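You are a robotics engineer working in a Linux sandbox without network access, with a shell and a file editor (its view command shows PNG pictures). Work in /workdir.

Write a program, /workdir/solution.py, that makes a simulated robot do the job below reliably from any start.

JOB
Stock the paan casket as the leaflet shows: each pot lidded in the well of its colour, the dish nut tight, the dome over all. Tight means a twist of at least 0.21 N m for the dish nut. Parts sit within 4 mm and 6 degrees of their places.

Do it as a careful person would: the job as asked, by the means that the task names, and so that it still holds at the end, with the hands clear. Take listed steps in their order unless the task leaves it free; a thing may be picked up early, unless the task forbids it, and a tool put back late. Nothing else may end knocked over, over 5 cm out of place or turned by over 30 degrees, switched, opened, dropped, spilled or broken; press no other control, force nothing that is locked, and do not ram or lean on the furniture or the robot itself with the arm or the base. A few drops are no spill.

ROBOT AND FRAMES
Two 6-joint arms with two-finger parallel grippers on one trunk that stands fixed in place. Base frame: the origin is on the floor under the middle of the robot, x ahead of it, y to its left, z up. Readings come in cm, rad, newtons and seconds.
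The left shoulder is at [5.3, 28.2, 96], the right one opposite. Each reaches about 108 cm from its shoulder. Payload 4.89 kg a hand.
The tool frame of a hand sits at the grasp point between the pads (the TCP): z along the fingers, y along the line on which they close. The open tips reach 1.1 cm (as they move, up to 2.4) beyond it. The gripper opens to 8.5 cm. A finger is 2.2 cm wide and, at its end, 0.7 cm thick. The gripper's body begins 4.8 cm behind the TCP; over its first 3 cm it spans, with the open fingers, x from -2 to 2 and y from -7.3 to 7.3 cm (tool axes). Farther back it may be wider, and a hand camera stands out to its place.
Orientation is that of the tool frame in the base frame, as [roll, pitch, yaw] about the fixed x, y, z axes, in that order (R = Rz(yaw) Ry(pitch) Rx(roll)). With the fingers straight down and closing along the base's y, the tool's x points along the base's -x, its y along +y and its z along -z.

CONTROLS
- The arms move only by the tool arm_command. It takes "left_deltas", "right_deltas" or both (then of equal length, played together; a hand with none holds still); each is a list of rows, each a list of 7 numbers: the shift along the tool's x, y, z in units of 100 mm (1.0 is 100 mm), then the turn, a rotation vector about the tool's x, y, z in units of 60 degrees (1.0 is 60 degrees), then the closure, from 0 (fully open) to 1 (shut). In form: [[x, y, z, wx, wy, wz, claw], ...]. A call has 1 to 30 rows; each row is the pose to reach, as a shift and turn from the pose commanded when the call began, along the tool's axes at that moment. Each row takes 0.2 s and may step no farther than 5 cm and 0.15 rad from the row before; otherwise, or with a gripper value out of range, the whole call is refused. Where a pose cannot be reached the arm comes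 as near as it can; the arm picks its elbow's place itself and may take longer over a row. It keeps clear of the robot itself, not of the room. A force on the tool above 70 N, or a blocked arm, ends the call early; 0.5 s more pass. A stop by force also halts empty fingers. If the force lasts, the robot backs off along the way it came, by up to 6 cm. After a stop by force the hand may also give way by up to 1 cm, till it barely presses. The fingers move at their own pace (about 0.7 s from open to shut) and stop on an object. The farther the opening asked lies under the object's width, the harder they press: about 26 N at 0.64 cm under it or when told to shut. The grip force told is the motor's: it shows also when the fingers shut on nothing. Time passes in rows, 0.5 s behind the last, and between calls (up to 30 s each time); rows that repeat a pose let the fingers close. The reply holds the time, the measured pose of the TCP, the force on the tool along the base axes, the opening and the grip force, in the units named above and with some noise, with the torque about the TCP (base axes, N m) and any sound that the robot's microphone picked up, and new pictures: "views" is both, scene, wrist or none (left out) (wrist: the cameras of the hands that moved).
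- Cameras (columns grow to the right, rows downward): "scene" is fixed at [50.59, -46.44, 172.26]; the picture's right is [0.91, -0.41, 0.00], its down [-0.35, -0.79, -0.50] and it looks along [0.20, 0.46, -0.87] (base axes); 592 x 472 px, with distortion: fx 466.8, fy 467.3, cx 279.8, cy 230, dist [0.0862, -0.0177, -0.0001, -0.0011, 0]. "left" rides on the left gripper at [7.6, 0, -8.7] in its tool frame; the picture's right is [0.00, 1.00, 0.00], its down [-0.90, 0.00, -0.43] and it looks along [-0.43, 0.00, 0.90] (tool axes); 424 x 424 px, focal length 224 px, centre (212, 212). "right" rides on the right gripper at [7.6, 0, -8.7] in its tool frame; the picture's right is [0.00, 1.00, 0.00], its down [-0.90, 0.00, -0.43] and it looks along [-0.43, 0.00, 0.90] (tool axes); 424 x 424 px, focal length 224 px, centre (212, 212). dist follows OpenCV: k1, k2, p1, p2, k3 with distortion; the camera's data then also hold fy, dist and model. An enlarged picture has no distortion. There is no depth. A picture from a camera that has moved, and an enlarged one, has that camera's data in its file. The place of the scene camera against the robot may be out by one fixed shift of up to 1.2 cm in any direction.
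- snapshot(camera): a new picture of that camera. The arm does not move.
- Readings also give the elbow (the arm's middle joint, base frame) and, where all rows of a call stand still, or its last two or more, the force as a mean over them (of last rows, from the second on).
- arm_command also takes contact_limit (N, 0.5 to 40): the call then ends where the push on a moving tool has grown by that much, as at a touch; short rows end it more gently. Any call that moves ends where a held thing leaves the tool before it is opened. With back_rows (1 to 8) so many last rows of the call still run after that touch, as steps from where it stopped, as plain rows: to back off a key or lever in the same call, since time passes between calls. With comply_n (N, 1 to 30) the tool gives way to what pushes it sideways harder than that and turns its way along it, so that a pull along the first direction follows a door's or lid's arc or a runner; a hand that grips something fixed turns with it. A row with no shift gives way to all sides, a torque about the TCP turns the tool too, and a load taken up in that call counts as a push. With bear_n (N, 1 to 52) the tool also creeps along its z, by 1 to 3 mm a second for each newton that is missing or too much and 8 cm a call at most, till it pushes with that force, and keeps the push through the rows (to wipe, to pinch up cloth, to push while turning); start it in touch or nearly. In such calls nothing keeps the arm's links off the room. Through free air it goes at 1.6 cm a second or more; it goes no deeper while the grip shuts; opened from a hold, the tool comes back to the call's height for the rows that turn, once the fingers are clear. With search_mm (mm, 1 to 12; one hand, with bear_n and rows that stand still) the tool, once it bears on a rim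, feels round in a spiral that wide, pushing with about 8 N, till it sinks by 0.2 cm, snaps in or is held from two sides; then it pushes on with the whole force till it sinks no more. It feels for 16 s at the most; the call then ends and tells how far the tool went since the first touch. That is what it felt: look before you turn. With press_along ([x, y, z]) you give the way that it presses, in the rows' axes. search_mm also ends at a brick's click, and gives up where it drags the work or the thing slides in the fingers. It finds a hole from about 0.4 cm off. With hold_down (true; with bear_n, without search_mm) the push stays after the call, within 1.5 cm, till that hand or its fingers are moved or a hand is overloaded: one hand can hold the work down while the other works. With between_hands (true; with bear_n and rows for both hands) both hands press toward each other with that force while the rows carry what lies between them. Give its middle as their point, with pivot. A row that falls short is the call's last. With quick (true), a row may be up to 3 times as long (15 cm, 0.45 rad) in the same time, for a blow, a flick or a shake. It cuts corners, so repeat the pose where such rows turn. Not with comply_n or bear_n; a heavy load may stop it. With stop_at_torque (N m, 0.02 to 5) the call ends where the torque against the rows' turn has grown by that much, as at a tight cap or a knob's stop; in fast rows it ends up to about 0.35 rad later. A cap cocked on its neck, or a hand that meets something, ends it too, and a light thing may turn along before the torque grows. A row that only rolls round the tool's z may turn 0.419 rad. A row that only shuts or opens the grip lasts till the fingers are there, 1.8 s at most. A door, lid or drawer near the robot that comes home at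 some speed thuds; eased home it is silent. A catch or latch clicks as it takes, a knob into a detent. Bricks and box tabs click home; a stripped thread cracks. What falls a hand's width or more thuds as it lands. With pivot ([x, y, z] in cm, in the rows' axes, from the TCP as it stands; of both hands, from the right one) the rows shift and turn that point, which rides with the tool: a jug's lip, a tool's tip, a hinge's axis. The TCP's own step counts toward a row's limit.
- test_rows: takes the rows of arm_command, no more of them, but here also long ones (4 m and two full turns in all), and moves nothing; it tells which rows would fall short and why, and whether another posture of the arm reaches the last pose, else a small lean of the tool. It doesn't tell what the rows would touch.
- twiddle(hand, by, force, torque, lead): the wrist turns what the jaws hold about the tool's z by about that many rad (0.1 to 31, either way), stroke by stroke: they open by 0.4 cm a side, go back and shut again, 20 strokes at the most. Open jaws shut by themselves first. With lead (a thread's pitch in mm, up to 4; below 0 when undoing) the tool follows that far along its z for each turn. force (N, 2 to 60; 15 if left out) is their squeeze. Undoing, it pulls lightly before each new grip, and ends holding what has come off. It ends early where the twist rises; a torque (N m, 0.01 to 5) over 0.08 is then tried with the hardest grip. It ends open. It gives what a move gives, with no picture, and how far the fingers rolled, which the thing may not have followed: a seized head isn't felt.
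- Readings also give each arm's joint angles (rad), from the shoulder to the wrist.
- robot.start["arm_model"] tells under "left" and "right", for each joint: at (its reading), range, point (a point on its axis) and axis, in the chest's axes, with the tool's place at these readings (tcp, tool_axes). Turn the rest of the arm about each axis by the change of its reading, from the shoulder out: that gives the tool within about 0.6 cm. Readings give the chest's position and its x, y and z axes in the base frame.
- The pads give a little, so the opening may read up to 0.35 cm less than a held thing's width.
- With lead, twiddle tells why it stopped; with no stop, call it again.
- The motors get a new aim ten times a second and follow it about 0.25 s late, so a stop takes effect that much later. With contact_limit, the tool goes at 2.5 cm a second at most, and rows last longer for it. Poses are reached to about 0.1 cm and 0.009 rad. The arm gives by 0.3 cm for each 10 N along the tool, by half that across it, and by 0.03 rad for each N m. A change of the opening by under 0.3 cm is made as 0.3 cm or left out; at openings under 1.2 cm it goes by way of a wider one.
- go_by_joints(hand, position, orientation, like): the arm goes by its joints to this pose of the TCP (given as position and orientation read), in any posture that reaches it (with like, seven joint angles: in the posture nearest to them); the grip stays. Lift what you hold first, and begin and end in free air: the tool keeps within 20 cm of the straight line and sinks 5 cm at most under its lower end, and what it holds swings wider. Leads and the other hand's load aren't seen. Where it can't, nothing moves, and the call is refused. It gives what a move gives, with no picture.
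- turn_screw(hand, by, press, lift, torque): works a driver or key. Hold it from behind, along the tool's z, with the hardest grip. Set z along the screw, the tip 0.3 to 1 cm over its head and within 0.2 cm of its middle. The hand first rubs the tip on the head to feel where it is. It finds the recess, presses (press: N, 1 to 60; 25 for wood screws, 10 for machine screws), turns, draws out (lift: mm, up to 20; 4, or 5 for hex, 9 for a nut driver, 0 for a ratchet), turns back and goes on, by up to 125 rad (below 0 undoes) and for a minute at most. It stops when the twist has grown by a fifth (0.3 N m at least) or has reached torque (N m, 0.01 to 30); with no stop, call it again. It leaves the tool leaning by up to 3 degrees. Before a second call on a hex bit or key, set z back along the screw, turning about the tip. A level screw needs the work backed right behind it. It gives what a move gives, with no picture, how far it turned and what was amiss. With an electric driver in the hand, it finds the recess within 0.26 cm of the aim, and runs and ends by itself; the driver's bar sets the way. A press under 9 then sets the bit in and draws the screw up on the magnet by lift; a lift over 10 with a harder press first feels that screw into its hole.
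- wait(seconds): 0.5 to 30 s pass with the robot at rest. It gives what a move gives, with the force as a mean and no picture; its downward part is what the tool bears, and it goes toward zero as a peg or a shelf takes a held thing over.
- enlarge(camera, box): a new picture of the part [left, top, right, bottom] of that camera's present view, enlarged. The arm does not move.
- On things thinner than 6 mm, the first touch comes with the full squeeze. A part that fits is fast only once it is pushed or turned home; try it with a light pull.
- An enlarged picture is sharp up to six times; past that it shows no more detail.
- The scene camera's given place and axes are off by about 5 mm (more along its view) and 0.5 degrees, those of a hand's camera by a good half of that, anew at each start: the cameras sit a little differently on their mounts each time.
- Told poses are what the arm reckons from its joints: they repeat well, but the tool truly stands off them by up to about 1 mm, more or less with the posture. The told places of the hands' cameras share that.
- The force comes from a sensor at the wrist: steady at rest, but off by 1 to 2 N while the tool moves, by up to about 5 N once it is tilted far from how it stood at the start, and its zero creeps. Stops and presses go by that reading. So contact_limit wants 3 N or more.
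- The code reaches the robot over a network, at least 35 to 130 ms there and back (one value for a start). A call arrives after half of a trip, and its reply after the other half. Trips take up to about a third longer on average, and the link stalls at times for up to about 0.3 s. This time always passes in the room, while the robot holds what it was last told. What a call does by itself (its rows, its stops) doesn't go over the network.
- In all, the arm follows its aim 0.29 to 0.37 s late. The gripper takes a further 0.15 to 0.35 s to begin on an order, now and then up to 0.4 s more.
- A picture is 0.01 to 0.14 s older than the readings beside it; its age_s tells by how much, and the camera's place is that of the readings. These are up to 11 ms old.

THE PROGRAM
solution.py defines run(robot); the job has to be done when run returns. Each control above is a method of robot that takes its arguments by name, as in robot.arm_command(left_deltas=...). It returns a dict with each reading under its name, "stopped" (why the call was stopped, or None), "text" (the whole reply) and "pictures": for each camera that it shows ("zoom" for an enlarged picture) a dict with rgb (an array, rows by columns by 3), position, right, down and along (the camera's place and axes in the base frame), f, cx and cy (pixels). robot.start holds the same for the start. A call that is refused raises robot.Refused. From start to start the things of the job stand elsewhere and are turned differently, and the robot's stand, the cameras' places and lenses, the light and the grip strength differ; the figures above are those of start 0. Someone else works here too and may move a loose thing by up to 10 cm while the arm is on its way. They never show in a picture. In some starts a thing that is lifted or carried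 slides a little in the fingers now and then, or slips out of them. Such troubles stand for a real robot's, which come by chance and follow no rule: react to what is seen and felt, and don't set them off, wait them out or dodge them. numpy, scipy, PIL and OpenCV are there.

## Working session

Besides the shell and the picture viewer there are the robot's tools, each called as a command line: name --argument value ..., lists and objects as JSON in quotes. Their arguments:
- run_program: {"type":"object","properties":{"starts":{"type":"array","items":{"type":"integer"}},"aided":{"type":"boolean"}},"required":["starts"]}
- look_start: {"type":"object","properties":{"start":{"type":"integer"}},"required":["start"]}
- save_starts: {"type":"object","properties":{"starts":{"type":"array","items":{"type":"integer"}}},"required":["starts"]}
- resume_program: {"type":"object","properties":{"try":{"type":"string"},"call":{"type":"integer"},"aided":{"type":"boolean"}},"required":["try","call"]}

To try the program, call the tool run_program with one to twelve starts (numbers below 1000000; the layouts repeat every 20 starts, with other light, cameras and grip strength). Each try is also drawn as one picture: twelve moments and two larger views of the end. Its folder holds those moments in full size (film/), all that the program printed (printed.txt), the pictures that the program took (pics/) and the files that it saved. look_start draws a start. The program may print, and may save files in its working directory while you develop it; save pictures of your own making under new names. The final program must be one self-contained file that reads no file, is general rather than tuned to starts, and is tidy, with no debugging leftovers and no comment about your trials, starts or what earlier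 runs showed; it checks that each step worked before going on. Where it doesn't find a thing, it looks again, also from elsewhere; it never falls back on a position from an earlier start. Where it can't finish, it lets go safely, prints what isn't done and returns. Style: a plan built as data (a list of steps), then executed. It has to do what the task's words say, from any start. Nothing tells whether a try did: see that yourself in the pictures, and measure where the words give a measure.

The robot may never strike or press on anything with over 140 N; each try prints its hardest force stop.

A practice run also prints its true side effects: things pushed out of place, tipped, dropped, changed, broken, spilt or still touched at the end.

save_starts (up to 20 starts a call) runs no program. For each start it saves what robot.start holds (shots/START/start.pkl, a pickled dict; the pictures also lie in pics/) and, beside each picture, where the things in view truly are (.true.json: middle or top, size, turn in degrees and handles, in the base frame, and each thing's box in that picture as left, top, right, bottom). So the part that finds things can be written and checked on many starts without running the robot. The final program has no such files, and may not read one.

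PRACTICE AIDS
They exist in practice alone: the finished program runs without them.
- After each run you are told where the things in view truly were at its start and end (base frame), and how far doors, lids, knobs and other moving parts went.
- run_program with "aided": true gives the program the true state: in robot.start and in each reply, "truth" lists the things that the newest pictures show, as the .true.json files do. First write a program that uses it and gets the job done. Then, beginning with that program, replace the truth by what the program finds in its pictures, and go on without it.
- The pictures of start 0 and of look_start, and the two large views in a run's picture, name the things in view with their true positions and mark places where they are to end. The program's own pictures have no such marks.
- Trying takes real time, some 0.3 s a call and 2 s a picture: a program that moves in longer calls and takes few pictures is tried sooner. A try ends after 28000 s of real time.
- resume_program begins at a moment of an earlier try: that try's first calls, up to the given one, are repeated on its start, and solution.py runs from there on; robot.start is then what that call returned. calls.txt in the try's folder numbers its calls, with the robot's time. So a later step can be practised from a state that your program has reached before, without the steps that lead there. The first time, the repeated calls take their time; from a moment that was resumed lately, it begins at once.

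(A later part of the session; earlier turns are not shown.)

```bash
cd /workdir/dev; wc -l p*_*.py; cat p4_job.py
```

```text
  334 p1_geometry.py
  428 p2_vision.py
  293 p3_arm.py
  840 p4_job.py
 1895 total


# ---------------------------------------------------------------- the job

WORKTOP = 76.0          # first guess of the table's height; the tray's fit replaces it
TALLEST = 16.5          # no part reaches higher over the table
CARRY = 11.0            # loads and finger tips travel this high over the table, clear of the post
DEPTH = 19.0            # the work area ends this far behind the tray; the leaflet and the crockery stand there
TWISTS = (0.3, 0.3, 0.28, 0.26, 0.25, 0.25)     # N m for the nut; less where the pads or the tray slip first
RELEASE = 0.6           # the fingers open by this much to let a seated part go
# Looks over the table: how far ahead of and beside the tray, the hand's yaw and lean, the least score to follow up.
SWEEPS = ((-8, 30, 0, 5, 0.33), (-8, 30, 35, 18, 0.33), (-5, 6, -20, 8, 0.3), (-12, 42, -30, 0, 0.25),
          (0, 34, 60, 10, 0.2))
REACH = {POT: 1.0, LID: -2.0, DISH: 1.0, NUT: 1.0, DOME: -6.0}   # stretch to spare straight over the post


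class Job:
    """What the robot knows of the table, and the steps that it takes."""

    def __init__(self, robot):
        self.arms = [Arm(robot, "right"), Arm(robot, "left")]
        self.table = WORKTOP
        self.tray = None
        self.home = None            # where the tray stood when first seen
        self.slid = False
        self.loose = []             # parts that lie about
        self.guesses = []           # what may be parts, still to be looked at closely
        self.astray = None          # where a part was last known to be before it went missing
        self.reference = None       # an arm and its picture of the table before the last part was taken
        self.vacated = []           # parts as they lay before they were taken
        self.missed = []            # poses of grasps that failed

    # ---- what stands where

    @property
    def back(self):
        return np.inf if self.home is None else self.home[0] + DEPTH

    def things(self, *but):
        return [thing for thing in (self.tray, *self.loose, *self.guesses) if thing and thing not in but]

    def missing(self, shape, *more):
        known = [*self.loose, *(self.tray.cargo if self.tray else ()), *(arm.load for arm in self.arms if arm.load)]
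        return shape.count - sum(thing.shape is shape for thing in (*known, *more))

    def lacking(self):
        return [shape for shape in PARTS if self.missing(shape) > 0]

    def skyline_known(self):
        return all(self.missing(shape, *self.guesses) <= 0 for shape in (DOME, DISH))

    def room(self, *but):
        return Room(self.things(*but), self.table + (BOARD if self.skyline_known() else TALLEST), self.back)

    def blockers(self, arm, pose, *but):
        solids = [solid for thing in self.things(*but) for solid in thing.solids()]
        return solids + ([pose.carry(arm.load)] if arm.load and arm.load not in but else [])

    def nearest_first(self, point):
        return sorted(self.arms, key=lambda arm: norm(flat(point - arm.base)))

    def sits(self, part, seat):
        off = part.middle - self.tray.seated(seat).middle
        thread, tilt = (NUT_STARTED.height - NUT_HOME.height, 9) if seat.shape is NUT else (0, 5)
        return norm(flat(off)) < 0.3 and -0.35 - thread < off[2] < 0.35 and part.tilt < tilt

    def lose(self, part):
        """Strikes a part off the books, to be searched for round its last place."""
        self.loose.remove(part)
        self.astray = part.middle

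    # ---- getting about

    def travel(self, arm, goal, opening=None):
        """Takes the hand to the goal through free air, with the other arm out of the way."""
        for other in self.arms:
            if other is not arm and norm(other.pose.tcp - self.parking(other).tcp) > 3:
                self.drive(other, self.parking(other))
        if opening is not None:
            arm.asked = min(opening, OPEN)
        self.drive(arm, goal)

    def parking(self, arm):
        place = flat(arm.base) + [41, 6 * arm.sign, self.table + 32]
        axes = attitude(0)
        return Pose(place, swing(axes @ arm.load.axis, UP) @ axes if arm.load else axes)

    def drive(self, arm, goal):
        points = self.room().route(arm, goal, self.table + CARRY)
        if points is None:
            raise Trouble(f"there is no clear way for the {arm.side} arm")
        pace = 2.5 if arm.load else 4.0
        arm.follow([pose for a, b in zip(points, points[1:]) for pose in arm.line(a, b, pace)] + [goal])
        if not arm.stopped and norm(arm.pose.tcp - goal.tcp) > 0.25:
            arm.glide(goal)
        if arm.stopped or norm(arm.pose.tcp - goal.tcp) > 1 or arm.pose.turn_from(goal) > 4:
            raise Trouble(f"the {arm.side} arm fell short of its goal ({arm.stopped})")

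    def rise(self, arm, level=CARRY):
        """Lifts the hand straight out of its work, till the tips or the load are this high over the table."""
        lowest = arm.pose.carry(arm.load).bottom if arm.load else arm.pose.tcp[2] - 2.5
        height = self.table + level - lowest
        if height > 0.3:
            near = arm.pose.shifted(min(height, 2.0) * UP) if arm.load else arm.pose.back(min(height, 3.0))
            far = arm.within_reach(near.shifted((arm.pose.tcp[2] + height - near.tcp[2]) * UP), 0.3)
            if arm.follow([*arm.line(arm.pose, near, 0.7), *arm.line(near, far, 2.0), far]):
                raise Trouble(f"the lift was stopped ({arm.stopped})")

    # ---- looking

    def overlook(self, arm, point, yaw, lean, half=None):
        """A picture of the table round a point, from high up."""
        for more in (0, 10, 20):
            pose = arm.facing(point, attitude(yaw, lean + more), 48, 12)
            if arm.spare(pose) > 1:
                break
        self.travel(arm, arm.within_reach(pose), OPEN)
        return arm.view((), point if half else None, half)

    def vantages(self, arm, thing):
        """Poses for close looks at a thing, best first, each from another side than those before."""
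        room, options, used = self.room(), [], []
        nearest = 16 + 2 * thing.shape.size
        for yaw, lean, farther in itertools.product(range(-90, 91, 30), (0, 12, 25), (0, 6, 13)):
            pose = arm.facing(thing.middle, attitude(arm.aim(thing.middle) + yaw, lean), nearest + farther, 18)
            slant = angle(arm.camera(pose)[0] - thing.middle, thing.axis)
            if arm.spare(pose) > 1:
                cost = 0.05 * abs(slant - (44 if thing.shape in SMALL else 25)) + 0.08 * farther
                options.append((cost + 0.006 * pose.turn_from(arm.pose), pose))

        def hindrance(pose):
            if room.clearance(arm, pose, OPEN) < 2.0 or any(pose.turn_from(other) < 40 for other in used):
                return np.inf
            return 4 * (1 - arm.sight(pose, self.blockers(arm, pose, thing)).share(thing))

        while pose := cheapest(options, hindrance)[1]:
            used.append(pose)
            yield pose

    def close_up(self, arm, thing, spread):
        return arm.view(self.blockers(arm, arm.pose, thing), thing.middle, thing.shape.size + spread + 0.3)

    def look_at(self, arm, thing, spread=1.5, firmness=2.0):
        """A picture of a known thing from where the hand is, and the thing's pose fitted to it."""
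        view = self.close_up(arm, thing, spread)
        return view, track(view, thing, spread, firmness)

    def inspect(self, guess):
        """Looks closely at what may be a part; gives what it is, or nothing. An odd find has to show twice."""
        shapes = SMALL if guess.shape in SMALL else [guess.shape]
        for arm in self.nearest_first(guess.middle):
            last, blanks = None, 0
            for pose in itertools.islice(self.vantages(arm, guess), 4):
                self.travel(arm, pose, OPEN)
                view = self.close_up(arm, guess, 2.5)
                thing = identify(view, last or guess, shapes, [self.tray, *self.loose], self.table)
                if thing.score < SURE:
                    blanks += 1
                    if blanks > 1 or thing.score < 0.25 and last is None:
                        return None
                    continue
                again = last is not None and alike(thing, last, 0.8)
                colour = view.colour(thing) if 32 < angle(view.eye - thing.middle, thing.axis) < 148 else None
                last = replace(thing, colour=last.colour if colour is None and again else colour)
                plain = (thing.score > 0.6 and thing.tilt < 40 and thing.bottom < self.table + BOARD + 0.5
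                         and not overlap(thing, self.tray, 1))
                if (plain or again) and (thing.shape is not POT or last.colour is not None):
                    return last
        return None

    def look_at_tray(self, arm, spread=1.5, least=SURE):
        """Fits the tray, on the table, from where the hand is; tells whether it showed near its last known place."""
        view, tray = self.look_at(arm, self.tray, spread, 3.0)
        if abs(tray.bottom - self.table) > 0.4:
            tray = track(view, self.tray, spread, 100.0)
        if tray.score >= least:
            self.tray = tray
        return tray.score >= least

    def look_at_load(self, arm):
        """Sees how the part sits in the fingers; tells whether it showed."""
        arm.check_load()
        part = arm.pose.carry(arm.load)
        view = arm.view(self.blockers(arm, arm.pose, arm.load), part.middle, part.shape.size + 1.2)
        fits = [refine(view, part, part.shape.size / 28, 0.5), best_fit(view, nearby(part), 1.0, 2, 0.5)]
        if max(fit.score for fit in fits) < 0.5:
            guesses = [replace(part, middle=part.middle + deeper * arm.pose.axes[:, 2],
                               axes=turn(arm.pose.axes[:, 1], pitch) @ part.axes)
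                       for deeper in (-0.5, 0.5, 1.0) for pitch in range(-45, 46, 9)]
            fits.append(best_fit(view, guesses, 1.2, 4, 0.5))
        fit = max(fits, key=lambda t: t.score - 0.15 * norm(t.middle - part.middle))
        if fit.score > 0.35:
            arm.load = arm.pose.take(fit)
        return fit.score > 0.35

    @staticmethod
    def well_colours(view, tray):
        """The colours of the wells, or of the pots in them, as far as they show."""
        seats = [pot if pot in tray.cargo else well for pot, well in zip(POT_SEATS, WELLS)]
        colours = [view.colour(tray.seated(seat), tray.solids()) for seat in seats]
        return np.array([[np.nan] * 2 if colour is None else colour for colour in colours])

    def with_wells_named(self, view, tray, last):
        """The tray, turned by fifths to stand as it did last; if it has been moved, by its wells' colours."""
        def mismatch(turned):
            cost = angle(turned.axes[:, 0], last.axes[:, 0]) / 120
            if last.colour is not None and norm(flat(tray.middle - last.middle)) > 1.5:
                cost += np.nan_to_num(norm(self.well_colours(view, turned) - last.colour), nan=0.5).sum()
            return cost

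        return min((replace(tray, axes=tray.axes @ turn(UP, 72 * k)) for k in range(5)), key=mismatch)

    # ---- steps: finding things

    def find_tray(self):
        """Finds the tray from high up, with a hand that is free, and then looks at it closely."""
        last, free = self.tray, [arm for arm in self.arms if not arm.load]
        middle = flat(sum(arm.base for arm in self.arms) / 2) + [76, 0, 0] if last is None else flat(last.middle)
        for ahead, higher, arm in itertools.product((0, -14, 10), (0, -5, 5) if last is None else (0,), free):
            point = middle + [ahead, 6 * arm.sign, self.table + higher]
            view = self.overlook(arm, point, -15 * arm.sign, 10)
            for guess in find_large(view, TRAY, self.table + higher, self.back, last):
                try:
                    self.tray = replace(guess, colour=last and last.colour)
                    for pose in itertools.islice(self.vantages(arm, self.tray), 2):
                        self.travel(arm, pose)
                        view, tray = self.look_at(arm, self.tray, 2.5, 0.5)
                        if tray.score >= SURE:
                            if last is None:
                                self.home, self.table = tray.middle, tray.bottom
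                            last = self.with_wells_named(view, tray, last or tray)
                            return
                finally:
                    self.tray = last
        raise Trouble("the tray isn't to be seen")

    def calibrate(self, side):
        """Works out how the camera sits on the hand from looks at the tray from several sides."""
        arm = next(arm for arm in self.arms if arm.side == side)
        arm.mount_error, sightings = (np.zeros(3), np.zeros(3)), []
        for yaw, lean, distance in ((-105, 0, 27), (-30, -15, 30), (0, 25, 42), (30, 20, 27), (105, 0, 27)):
            point = self.tray.at(2.0)
            wanted, room = attitude(arm.aim(point) + yaw * arm.sign, lean), self.room()
            outward = np.cross(point - arm.base, UP)
            poses = [arm.facing(point, turn(outward, more) @ wanted, distance + farther, 17)
                     for more in range(0, 41, 5) for farther in (0, 4, 8)]
            for pose in poses:
                if arm.spare(pose) > 1 and room.clearance(arm, pose, OPEN) > 1:
                    self.travel(arm, pose, OPEN)
                    view, tray = self.look_at(arm, self.tray, 2.0, 0.5)
                    if tray.score < SURE:
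                        raise Trouble("the tray isn't where it was")
                    sightings.append((view, tray))
                    break
        if len(sightings) < 4:
            raise Trouble("the tray can't be seen from enough sides")
        shift, rotation, middle, misfit = mount_error(sightings)
        if misfit > 0.07:
            raise Trouble("the looks at the tray don't agree")
        arm.mount_error = shift, rotation
        self.tray = replace(self.tray, middle=middle)
        self.table = self.tray.bottom
        if self.tray.colour is None:
            colours = np.array([self.well_colours(view, tray) for view, tray in sightings])
            if np.isnan(colours).all(axis=0).any():
                raise Trouble("a well's colour didn't show")
            self.tray.colour = np.nanmedian(colours, axis=0)

    def scan(self, arm, point, yaw, lean):
        """Looks over a stretch of the table: forgets parts that have gone, and gives what may be new ones."""
        view, found = self.overlook(arm, flat(point) + (self.table + 1) * UP, yaw, lean, 24), []
        for thing in list(self.loose):
            past = view.behind(self.blockers(arm, arm.pose, thing))
            if past.share(thing) > 0.8 and best_fit(past, [thing], 0.6, 1).score < 0.25:
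                self.loose.remove(thing)
        for shape in (DOME, DISH):
            if shape in self.lacking():
< truncated lines 284-534 >
        self.astray = part.middle
        arm.set_opening(max(arm.opening, arm.grip.width) + slack)
        self.rise(arm)
        return part

    def confirm(self, arm, part, seat):
        """Checks from above that a part sits in its seat, and books it there."""
        self.loose.append(part)
        try:
            higher = max(0.0, part.top + 8 - arm.pose.tcp[2])
            self.travel(arm, arm.within_reach(arm.pose.shifted(higher * UP)), OPEN)
            for _ in range(2):
                seen = self.look_at(arm, part, 1.0)[1]
                if seen.score >= SURE and (seat == DOME_SEAT or self.look_at_tray(arm)) and self.sits(seen, seat):
                    self.tray.cargo += (seat,)
                    return
                self.travel(arm, next(self.vantages(arm, part), arm.pose))
        finally:
            self.lose(part)
        raise Trouble(f"the {seat.shape.name} doesn't sit in its place")

    def put_down(self, arm):
        """Stands the load on a free place, as upright as the hand can lean."""
        shape, room, opening = arm.load.shape, self.room(), arm.grip.width + arm.grip.slack
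        for share in (1, 0.8, 0.5, 0):
            axes = attitude(0, share * righting_lean(arm.load)[0])
            height = shape.depth(axes @ arm.load.axis) + 1

            def placing(spot):
                return self.best_placing(
                    arm, replace(arm.load, axes=axes.T), opening, Thing(shape, spot + height * UP), room)

            spots = [(0.03 * norm(spot - arm.pose.tcp), spot) for spot in self.free_spots(shape)]
            spot = cheapest(spots, lambda spot: placing(spot)[0])[1]
            if spot is not None:
                above = placing(spot)[1].shifted((self.table + CARRY - spot[2] - 1) * UP)
                if room.route(arm, above, self.table + CARRY):
                    self.travel(arm, above)
                    break
        height = arm.pose.carry(arm.load).bottom - self.table
        if not arm.glide(arm.pose.shifted(min(0.0, BOARD + 1.5 - height) * UP), 0.5, contact_limit=6):
            arm.glide(arm.pose.shifted(-3 * UP), 0.15, contact_limit=4)
        self.let_go(arm, arm.grip.slack)

    def uncovered(self):
        """The seated parts that can be lifted off, each with its seat."""
        cargo = self.tray.cargo
        if DISH_SEAT in cargo:
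            seats = [DISH_SEAT] if cargo[-1] == DISH_SEAT else []
        else:
            seats = [seat for seat in cargo if seat.shape is LID or LID_SEATS[seat.well] not in cargo]
        return {self.tray.seated(seat): seat for seat in seats}

    def lay_aside(self, parts):
        """Stands one of these parts where it can be taken better, or else what is in the fingers' way to it."""
        seated = self.uncovered()
        in_the_way = [other for other in (*self.loose, *seated) if other not in parts and overlap(other, parts[0], 2.4)]
        for part in *parts, *sorted(in_the_way, key=lambda other: norm(other.middle - parts[0].middle)):
            books = self.tray.cargo, self.loose
            if part in seated:
                self.tray.cargo = tuple(seat for seat in self.tray.cargo if seat != seated[part])
                self.loose = [*self.loose, part]
            grasp = min((self.best_grasp(arm, part, None) for arm in self.arms), key=lambda plan: plan[0])[1]
            if grasp:
                self.pick(part, grasp, None)
                return self.put_down(grasp.arm)
            self.tray.cargo, self.loose = books
        self.lose(parts[0])
        raise Trouble(f"the {parts[0].shape.name} can't be taken as it lies")

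    # ---- steps: doing the work

    def fill(self, seats):
        """Puts a part into each of these seats, kind after kind, but first takes off what has fallen on the tray."""
        for _ in range(len(seats) + 8):
            free = [seat for seat in seats if seat not in self.tray.cargo]
            if not free:
                return
            self.take_stock()
            strays = [part for part in self.loose if overlap(part, self.tray, 0)]
            if not strays:
                self.bring_tray_near()
            pairs = self.pairs([seat for seat in free if seat.shape is free[0].shape])
            if not self.seat_one([(part, seat) for part, seat in pairs if part in strays or not strays]):
                self.lay_aside(strays or [part for part, _ in pairs])
        raise Trouble("the parts keep coming to lie badly")

    def seat_one(self, pairs):
        """Seats the part that is easiest to take; tells whether there was any."""
        plans = []
        for part, seat in pairs:
            if self.sits(part, seat):
                self.loose.remove(part)
                self.tray.cargo += (seat,)
                return True
            for arm in self.nearest_first(part.middle):
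                cost, grasp = self.best_grasp(arm, part, seat)
                if grasp:
                    plans.append((cost, part, grasp, seat))
                    break
        if plans:
            _, part, grasp, seat = min(plans, key=lambda plan: plan[0])
            self.pick(part, grasp, seat)
            self.confirm(grasp.arm, self.place(grasp.arm, seat), seat)
        return bool(plans)

    def spare_over_post(self, arm, middle):
        return arm.spare(Pose(flat(middle) + (self.table + 16) * UP, attitude(arm.aim(middle))))

    def in_reach(self, middle):
        """Tells whether the parts still to come could be put on a tray that stood here."""
        needs = [(self.nearest_first(part.middle)[0], REACH[part.shape]) for part in self.loose]
        needs += [(arm, REACH[arm.load.shape]) for arm in self.arms if arm.load]
        spares = {arm: self.spare_over_post(arm, middle) for arm in self.arms}
        turnable = NUT_HOME in self.tray.cargo or max(spares.values()) > REACH[NUT]
        return turnable and all(spares[arm] > spare for arm, spare in needs)

    def way_is_free(self, goal):
        """Tells whether the tray can slide straight to this place."""
        way = flat(np.linspace(self.tray.middle, goal, 12))
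        for part in self.loose:
            gaps = norm(way - flat(part.middle)) - TRAY.radius - part.shape.size
            if gaps.min() < min(0.7, gaps[0] - 0.05):
                return False
        return True

    def bring_tray_near(self):
        """Slides the tray toward the robot, between the boards, if it is out of reach. Tells whether it did."""
        if self.in_reach(self.tray.middle):
            return False
        spots = [self.home + [-nearer, aside, 0] for nearer in np.arange(-6, 18, 0.5) for aside in np.arange(-2, 2.1)]
        spots = [spot for spot in spots if self.in_reach(spot + [1.2, 0, 0])]
        for spot in sorted(spots, key=lambda spot: norm(spot - self.tray.middle) + abs(spot[1] - self.home[1]) / 2):
            if self.way_is_free(spot):
                self.slide_tray(spot)
                return True
        return False

    def tray_grasp(self, arm, goal, near):
        """The cost and the best grasp that slides the tray to the goal by whatever is topmost on its post."""
        on_post = [seat for seat in self.tray.cargo if seat.well is None]
        handle = self.tray.seated(on_post[-1]) if on_post else self.tray
        shift, room, options = flat(goal - self.tray.middle), self.room(self.tray), []
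        for grasp in grasps(arm, handle, replace(handle.shape.grips[0], leans=(0, 10, 20, 30)), self.table):
            poses = grasp.pose.back(9), grasp.pose, grasp.pose.shifted(shift), grasp.pose.shifted(shift).back(5)
            if not grasp.scant and min(map(arm.spare, poses)) > 0.8:
                options.append((0.03 * grasp.lean + 0.01 * grasp.pose.turn_from(near) + 1 / grasp.bite, grasp))
        return cheapest(options, lambda grasp: max(
            tightness(room.clearance(arm, grasp.pose.shifted(share * shift), 5.0), 2.0) for share in (0, 0.5, 1)))

    def slide_tray(self, goal):
        """Slides the tray over the table."""
        plans = [self.tray_grasp(arm, goal, arm.pose) for arm in self.arms if not arm.load]
        grasp = min(plans, key=lambda plan: plan[0])[1]
        for _ in range(2):
            if grasp:
                arm = grasp.arm
                self.travel(arm, grasp.pose.back(9), grasp.opening)
                if not self.look_at_tray(arm):
                    raise Trouble("the tray isn't where it was")
                grasp = self.tray_grasp(arm, goal, grasp.pose)[1]
            if grasp is None:
                raise Trouble("the tray is out of reach")
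            if grasp.pose.turn_from(arm.pose) < 12:
                break
        self.travel(arm, grasp.pose.back(7))
        self.approach(grasp)
        start, self.slid = arm.pose.tcp, True
        arm.glide(arm.pose.shifted(flat(goal - self.tray.middle)), 0.5, contact_limit=25)
        self.tray = replace(self.tray, middle=self.tray.middle + flat(arm.pose.tcp - start))
        arm.set_opening(grasp.opening)
        arm.glide(arm.within_reach(arm.pose.back(8), 0.3), 1.0)
        if not self.look_at_tray(arm) or norm(flat(self.tray.middle - goal)) > 1.5:
            raise Trouble("the tray didn't slide to where it should")

    def slide_tray_back(self):
        """Slides the tray back to near its first place, as far as the dome can still be put on."""
        away = flat(self.tray.middle - self.home)
        if self.slid and norm(away) > 4.5:
            for distance in np.arange(3.5, norm(away) - 1, 0.5):
                spot = self.home + distance * unit(away)
                if self.in_reach(spot + [1.2, 0, 0]) and self.way_is_free(spot):
                    return self.slide_tray(spot)

    def thread_left(self, arm, axes):
        """Looks at the nut on the post; gives how far it has still to go down."""
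        above = Pose(self.tray.seated(NUT_STARTED).middle + 7 * UP, axes)
        self.travel(arm, arm.within_reach(above, 0.3), NUT.grips[0].width + NUT.grips[0].slack)
        if not self.look_at_tray(arm):
            raise Trouble("the tray isn't where it was")
        guess, cargo = self.tray.seated(NUT_STARTED), self.tray.cargo
        self.tray.cargo = cargo[:-1]
        nut = self.look_at(arm, replace(guess, middle=guess.middle - 0.35 * UP), 1.0, 0.5)[1]
        if nut.score < SURE or norm(flat(nut.middle - guess.middle)) > 0.3:
            self.astray = guess.middle
            raise Trouble("the nut isn't on the post")
        self.tray.cargo = cargo
        return nut.middle[2] - self.tray.seated(NUT_HOME).middle[2]

    def tighten(self):
        """Screws the nut down, till it has met the full twist and is seen at the foot of its thread."""
        if NUT_HOME in self.tray.cargo:
            return
        self.fill([*POT_SEATS, *LID_SEATS, DISH_SEAT, NUT_STARTED])
        self.bring_tray_near()
        arm = max(self.arms, key=lambda arm: min(self.spare_over_post(arm, self.tray.middle), 2.0)
                  - norm(arm.pose.tcp - self.tray.middle) / 100)
        grip, axes = NUT.grips[0], attitude(arm.aim(self.tray.middle))
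        left = self.thread_left(arm, axes)
        for twist in TWISTS:
            grasp = Grasp(arm, Pose(self.tray.at(NUT_HOME.height + left - 0.1 + tip_reach(grip.width)), axes), grip)
            self.travel(arm, grasp.pose.back(4))
            self.approach(grasp)
            radians = max(2.0, 2 * np.pi * 10 * left / THREAD_PITCH + 8)
            for _ in range(4):
                if radians > 0.5 and not arm.stopped:
                    reply = arm.call("twiddle", hand=arm.side, by=min(radians, 25), lead=THREAD_PITCH, torque=twist)
                    radians -= abs(reply["fingers rolled"])
            firm = "torque asked" in (arm.stopped or "")
            arm.set_opening(grasp.opening)
            arm.glide(arm.pose.back(4), 1.0)
            left = self.thread_left(arm, axes)
            if firm and left < 0.2:
                self.tray.cargo = (*self.tray.cargo[:-1], NUT_HOME)
                return
        raise Trouble("the nut doesn't come tight")

    def clear_hands(self):
        for arm in self.arms:
            self.drive(arm, self.parking(arm))

    # ---- when something goes wrong

    def empty_hands(self):
        """Sets down what the hands still hold, and lifts them."""
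        for arm in self.arms:
            if arm.load:
                arm.set_opening(0)
                if arm.opening > 0.6:
                    self.rise(arm)
                    self.put_down(arm)
                else:
                    self.astray, arm.load = flat(arm.pose.tcp) + (self.table + 3) * UP, None
            elif arm.asked < 1:
                arm.set_opening(arm.opening + 1.4)
            self.rise(arm, CARRY if self.skyline_known() else TALLEST + 2)

    def recover(self):
        """Starts afresh with empty hands and a new look at the tray, which a fallen part may hide."""
        self.empty_hands()
        try:
            self.find_tray()
        except Trouble:
            if self.astray is None or not self.lacking():
                raise

    def stand_down(self):
        self.empty_hands()
        self.clear_hands()


# ---------------------------------------------------------------- the plan

@dataclass(frozen=True)
class Step:
    text: str
    action: object
    arguments: tuple = ()
    tries: int = 6
    needed: bool = True


PLAN = [
    Step("find the tray", Job.find_tray, tries=1),
    Step("calibrate the right hand's camera", Job.calibrate, ("right",), tries=4),
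    Step("calibrate the left hand's camera", Job.calibrate, ("left",), tries=4),
    Step("find the parts", Job.take_stock, tries=2),
    Step("put each pot into the well of its colour", Job.fill, (POT_SEATS,), tries=10),
    Step("put a lid on each pot", Job.fill, (POT_SEATS + LID_SEATS,), tries=10),
    Step("put the leaf dish onto the post", Job.fill, (POT_SEATS + LID_SEATS + [DISH_SEAT],)),
    Step("screw the nut on tight", Job.tighten, tries=8),
    Step("slide the tray back", Job.slide_tray_back, tries=2, needed=False),
    Step("put the dome over all", Job.fill, ([DOME_SEAT],)),
    Step("take the hands away", Job.clear_hands, tries=2),
]


def perform(job, step):
    """Does one step, starting afresh after each trouble; tells whether it worked."""
    searches_in_vain = 0
    for attempt in range(step.tries):
        try:
            if attempt:
                job.recover()
            step.action(job, *step.arguments)
            return True
        except Trouble as trouble:
            print(f"{step.text}: {trouble}")
            searches_in_vain += isinstance(trouble, Missing)
            if searches_in_vain > 1:
                break
    return False


def run(robot):
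    job = Job(robot)
    for number, step in enumerate(PLAN):
        if not perform(job, step) and step.needed:
            print("not done:", "; ".join(left.text for left in PLAN[number:-1]))
            perform(job, Step("let go", Job.stand_down, tries=1))
            return
    print("the casket is stocked and closed")
```

```bash
cd /workdir/dev; sed -n 275,540p p4_job.py
```

```text
                self.loose.remove(thing)
        for shape in (DOME, DISH):
            if shape in self.lacking():
                found += find_large(view, shape, self.table, self.back)
        if small := [shape for shape in self.lacking() if shape in SMALL]:
            taken = self.things() + [thing for thing in found if thing.score > SURE]
            found += find_small(view, small, self.table, taken, self.back - 3, any_way=self.reference is not None)
        return found

    def take_reference(self, arm, part):
        """Keeps a picture of the way from the part to the tray, against which to find it should it fall."""
        point = flat(part.middle + self.tray.middle) / 2 + self.table * UP
        self.reference = arm, self.overlook(arm, point, 0, 5)

    def changes(self):
        """Looks again as for the reference picture; gives what may be a missing part where the two differ."""
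        (arm, before), found = self.reference, []
        self.travel(arm, before.hand, OPEN)
        view = arm.view()
        for shape in self.lacking():
            for spot in changed_spots(view, before, shape, self.table, 5, self.back):
                close = self.close_up(arm, Thing(shape, spot), 3.5)
                fits = any_way_fits(close, shape, spot, self.things(), self.table, 1.2 * shape.radius ** 0.7 + 0.7)
                found.append(likeliest(close, fits, self.things(), self.table))
        return apart(sorted([thing for thing in found if thing.score > 0.2], key=lambda t: -t.score))

    def searches(self):
        """Gives lists of what may be parts, from ever more thorough looks, first where one went astray."""
        point = self.astray
        if self.reference:
            yield self.changes()
        if point is not None:
            arm = self.nearest_first(point)[0]
            yield [thing for thing in self.scan(arm, point, arm.aim(point), 5) if thing.score > 0.33]
            yield [Thing(self.lacking()[0], point)]
        for ahead, aside, yaw, lean, least in SWEEPS:
            found = [thing for arm in self.arms
                     for thing in self.scan(arm, self.home + [ahead, aside * arm.sign, 0], yaw * arm.sign, lean)]
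            yield apart([thing for thing in sorted(found, key=lambda t: -t.score) if thing.score > least])
        for yaw in range(0, 360, 36) if self.reference else ():
            yield [Thing(self.lacking()[0], self.tray.at(3) + 5.5 * heading(yaw))]

    def take_stock(self):
        """Finds every part that isn't seated."""
        searches = self.searches()
        while self.lacking():
            self.guesses = []
            guesses = next(searches, None)
            if guesses is None:
                raise Missing("not found: " + ", ".join(shape.name for shape in self.lacking()))
            self.guesses = sorted(guesses, key=lambda t: (t.shape is not DOME, t.score < SURE, -t.middle[1]))
            while self.guesses and self.lacking():
                thing = self.inspect(self.guesses[0])
                del self.guesses[0]
                if thing:
                    self.loose.append(thing)
            for thing in sorted(self.loose, key=lambda t: t.score):
                if self.missing(thing.shape) < 0:
                    self.loose.remove(thing)
        self.guesses, self.astray = [], None

    def pairs(self, seats):
        """The loose parts that belong to these free seats, as (part, seat); pots go by their colours."""
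        parts = [thing for thing in self.loose if thing.shape is seats[0].shape]
        if seats[0].shape is not POT:
            return [(part, min(seats, key=lambda seat: norm(self.tray.seated(seat).middle - part.middle)))
                    for part in parts]
        errors = [(sum(norm(pot.colour - self.tray.colour[seat.well]) ** 2 for pot, seat in zip(order, seats)), order)
                  for order in itertools.permutations(parts)]
        return list(zip(min(errors, key=lambda pair: pair[0])[1], seats))

    # ---- planning a part's way

    def best_placing(self, arm, load, opening, target, room, near=None):
        """The cost and the pose of the best way to set the load down as the target stands, and to open so far."""
        above = (self.table + CARRY - target.bottom) * UP
        aside = flat(target.middle - self.tray.middle)
        first = bearing(aside) if norm(aside) > 1 else arm.aim(target.middle)
        options = []
        for pose in placings(load, target, first):
            spare = min(arm.spare(pose), arm.spare(pose.shifted(above)))
            if spare > 0.4:
                yaw = abs(arm.yaw_and_lean(pose)[0] - arm.aim(pose.tcp))
                options.append((0.003 * yaw + (0.02 * pose.turn_from(near) if near else 0) + 0.3 / spare, pose))

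        def narrowness(pose):
            cost = 0
            for share in (0, 0.2, 0.45, 1):
                if cost < np.inf:
                    gap = room.clearance(arm, pose.shifted(share * above), opening, enough=1.0)
                    cost = max(cost, tightness(gap, 1.0))
            return cost

        return cheapest(options, narrowness)

    def best_grasp(self, arm, part, seat, near=None):
        """The cost and the best grasp that can seat the part; with no seat, the one that rights it most."""
        room, onward, options = self.room(part), {}, []
        if part.tilt < 4:
            part = replace(part, axes=np.eye(3))
        board = min(self.table + BOARD, part.middle[2] - 0.35)
        floor = max(part.bottom, board) if 4 <= part.tilt < 80 else min(part.bottom, board)
        for grip in part.shape.grips[:1 if seat else None]:
            for grasp in end_grasps(arm, part, grip) if grip.endwise else grasps(arm, part, grip, floor + 0.13):
                pose = grasp.pose
                spare = min(arm.spare(pose), arm.spare(pose.back(9)))
                if spare > 0.6:
                    lean, tilt = righting_lean(pose.take(part))
                    slant, yaw = angle(pose.axes[:, 2], -UP), abs(arm.yaw_and_lean(pose)[0] - arm.aim(pose.tcp))
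                    cost = 0.03 * abs(grasp.lean) if seat else 0.05 * tilt + 0.01 * abs(lean)
                    cost += 0.02 * slant + 0.004 * yaw + 0.7 / grasp.bite + 0.5 / spare + 2 * abs(pose.axes[2, 1])
                    cost += 2 * sum(norm(pose.tcp - old.tcp) < 1 and pose.turn_from(old) < 20 for old in self.missed)
                    options.append((cost + 2 * grasp.scant + (0.02 * pose.turn_from(near) if near else 0), grasp))

        def surcharge(grasp):
            if seat and grasp.lean not in onward:
                onward[grasp.lean] = self.best_placing(
                    arm, grasp.pose.take(part), grasp.grip.width + RELEASE, self.tray.seated(seat), room)[0]
            cost = onward.get(grasp.lean, 0)
            for back, opening, wanted in ((0, grasp.opening, 1.2), (4, grasp.opening, 1.5), (9, grasp.opening, 2.0),
                                          (0, grasp.grip.width, 0.3)):
                if cost < np.inf:
                    gap = room.clearance(arm, grasp.pose.back(back), opening, enough=wanted)
                    cost += tightness(gap, wanted) / (1 + back / 4)
            return cost

        return cheapest(options, surcharge)

    def free_spots(self, shape):
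        """Points of the table or a board where a part may be stood: where one stood level, or between the boards."""
        spots = [flat(part.middle) + part.bottom * UP for part in self.vacated
                 if part.bottom < self.table + BOARD + 0.3 and part.shape.radius > shape.radius - 1
                 and (part.tilt < 3 or shape not in SMALL)]
        if shape in SMALL:
            front = min(thing.middle[0] for thing in (*self.things(), *self.vacated))
            spots += [np.array([x, self.home[1] + aside, self.table])
                      for x in np.arange(front + 2, self.home[0] + 8, 3) for aside in (-6, 0, 6)]
        margin = 2.5 if shape in SMALL else 0.5
        return [spot for spot in spots if not any(overlap(Thing(shape, spot), old, margin) for old in self.things())]

    # ---- taking and setting down

    def approach(self, grasp):
        """Feels its way down from over a grasp, and shuts the fingers."""
        arm, pose, width = grasp.arm, grasp.pose, grasp.grip.width
        self.missed.append(pose)
        if not arm.glide(pose.back(1.8), 0.5, contact_limit=6):
            arm.glide(pose, 0.22, contact_limit=3.5)
        if arm.stopped and (pose.tcp - arm.pose.tcp) @ pose.axes[:, 2] > 0.6:
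            raise Trouble("the fingers met something on their way")
        if arm.stopped:
            arm.glide(arm.pose.back(0.12 + tip_reach(width) - tip_reach(arm.opening)), 0.3)
        arm.set_opening(0)
        if not -0.5 < arm.opening - width < 0.35:
            arm.set_opening(max(arm.opening, width) + grasp.grip.slack)
            raise Trouble(f"the fingers didn't close on a part {width} cm wide")
        self.missed.pop()

    def pick(self, part, grasp, seat):
        """Takes the part, after looks from right over the grasp, and lifts it."""
        arm = grasp.arm
        self.take_reference(arm, part)
        for _ in range(3):
            self.travel(arm, grasp.pose.back(9), grasp.opening)
            seen = self.look_at(arm, part)[1]
            self.lose(part)
            if seen.score < (0.3 if alike(seen, part, 0.5) else SURE):
                raise Trouble(f"the {part.shape.name} isn't where it was")
            self.loose.append(part := seen)
            grasp = self.best_grasp(arm, part, seat, grasp.pose)[1]
            if grasp is None:
                raise Trouble(f"the {part.shape.name} can't be taken as it lies")
            if norm(grasp.pose.back(9).tcp - arm.pose.tcp) < 2 and grasp.pose.turn_from(arm.pose) < 12:
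                break
        self.travel(arm, grasp.pose.back(7), grasp.opening)
        self.lose(part)
        self.approach(grasp)
        self.vacated.append(part)
        load = arm.pose.take(part)
        squared = load.axis * ([0, 1, 0] if grasp.grip.endwise else [1, 0, 1])
        arm.load = replace(load, middle=load.middle * [1, 0, 1], axes=swing(load.axis, squared) @ load.axes)
        arm.grip = grasp.grip
        self.rise(arm)
        self.look_at_load(arm)

    def tray_vantage(self, arm, above):
        """A pose near `above` from which the camera sees enough of the tray past the load."""
        room, options = self.room(), []
        axis = arm.load.middle @ above.axes.T + above.tcp
        for yaw, aside in itertools.product(range(-135, 136, 45), (0, 4, 8, 12)):
            axes = turn(UP, yaw) @ above.axes
            pose = Pose(axis - axes @ arm.load.middle - aside * unit(flat(axes[:, 0])), axes)
            if arm.spare(pose) > 0.3:
                options.append((0.01 * abs(yaw) + 0.06 * aside, pose))

        def hindrance(pose):
            if norm(pose.tcp - above.tcp) > 0.01 and room.clearance(arm, pose, arm.opening, arm.load) < 1.2:
                return np.inf
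            return 15 * max(0.0, 0.38 - arm.sight(pose, self.blockers(arm, pose, self.tray)).share(self.tray))

        return cheapest(options, hindrance)[1] or above

    def line_up(self, arm, seat):
        """Brings the load right over its seat, by fresh looks at both; gives the pose that seats it."""
        goal, tray_steady = None, False
        for _ in range(8):
            target = self.tray.seated(seat)
            goal = self.best_placing(arm, arm.load, arm.grip.width + RELEASE, target, self.room(), goal)[1]
            if goal is None:
                if not self.bring_tray_near():
                    raise Trouble(f"the {seat.shape.name} can't be set down as it is held")
                tray_steady = False
                continue
            above = goal.shifted((self.table + CARRY - target.bottom) * UP)
            self.travel(arm, above if tray_steady else self.tray_vantage(arm, above))
            before = arm.load
            if not self.look_at_load(arm):
                raise Trouble(f"the {seat.shape.name} doesn't show in the fingers")
            if tray_steady:
                if norm(arm.load.middle - before.middle) < 0.2 and angle(arm.load.axis, before.axis) < 3:
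                    return goal.shifted(goal.axes @ (before.middle - arm.load.middle) / 2)
            elif self.look_at_tray(arm):
                tray_steady = norm(self.tray.seated(seat).middle - target.middle) < 1
            else:
                self.find_tray()
        raise Trouble(f"the {seat.shape.name} doesn't come to rest over its place")

    def lower(self, arm, goal, seat):
        """Lowers the load till it bears. Where it stops short, feels round for the post or pushes on gently."""
        guide, beyond = seat.entry - seat.height, goal.shifted(-0.5 * UP)
        if not arm.glide(goal.shifted((guide + 0.7) * UP), 0.5, contact_limit=6):
            arm.glide(beyond, 0.15, contact_limit=4)
        arm.check_load()
        short = arm.pose.tcp[2] - goal.tcp[2]
        if seat.shape in (DISH, NUT) and abs(short - guide) < 0.35:
            arm.follow([arm.pose] * 5, bear_n=8, search_mm=3, press_along=(-UP @ arm.pose.axes).tolist())
        elif 0.17 < short < guide + 0.2:
            arm.glide(beyond, 0.15, contact_limit=10)

    def place(self, arm, seat):
        """Sets the load into its seat and lets go only once it is seen there; gives the part as it was left."""
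        for _ in range(3):
            self.lower(arm, self.line_up(arm, seat), seat)
            self.look_at_load(arm)
            if self.look_at_tray(arm, 0.6, 0.35):
                off = arm.pose.carry(arm.load).middle - self.tray.seated(seat).middle
                if norm(flat(off)) < 0.35 and abs(off[2]) < 0.35:
                    return self.let_go(arm, RELEASE)
            self.rise(arm)
        raise Trouble(f"the {seat.shape.name} doesn't go into its place")

    def let_go(self, arm, slack):
        """Opens the fingers and draws them back; gives the part as it was left."""
        part, arm.load = arm.pose.carry(arm.load), None
        self.astray = part.middle
        arm.set_opening(max(arm.opening, arm.grip.width) + slack)
        self.rise(arm)
        return part

    def confirm(self, arm, part, seat):
        """Checks from above that a part sits in its seat, and books it there."""
        self.loose.append(part)
        try:
            higher = max(0.0, part.top + 8 - arm.pose.tcp[2])
            self.travel(arm, arm.within_reach(arm.pose.shifted(higher * UP)), OPEN)
            for _ in range(2):
```

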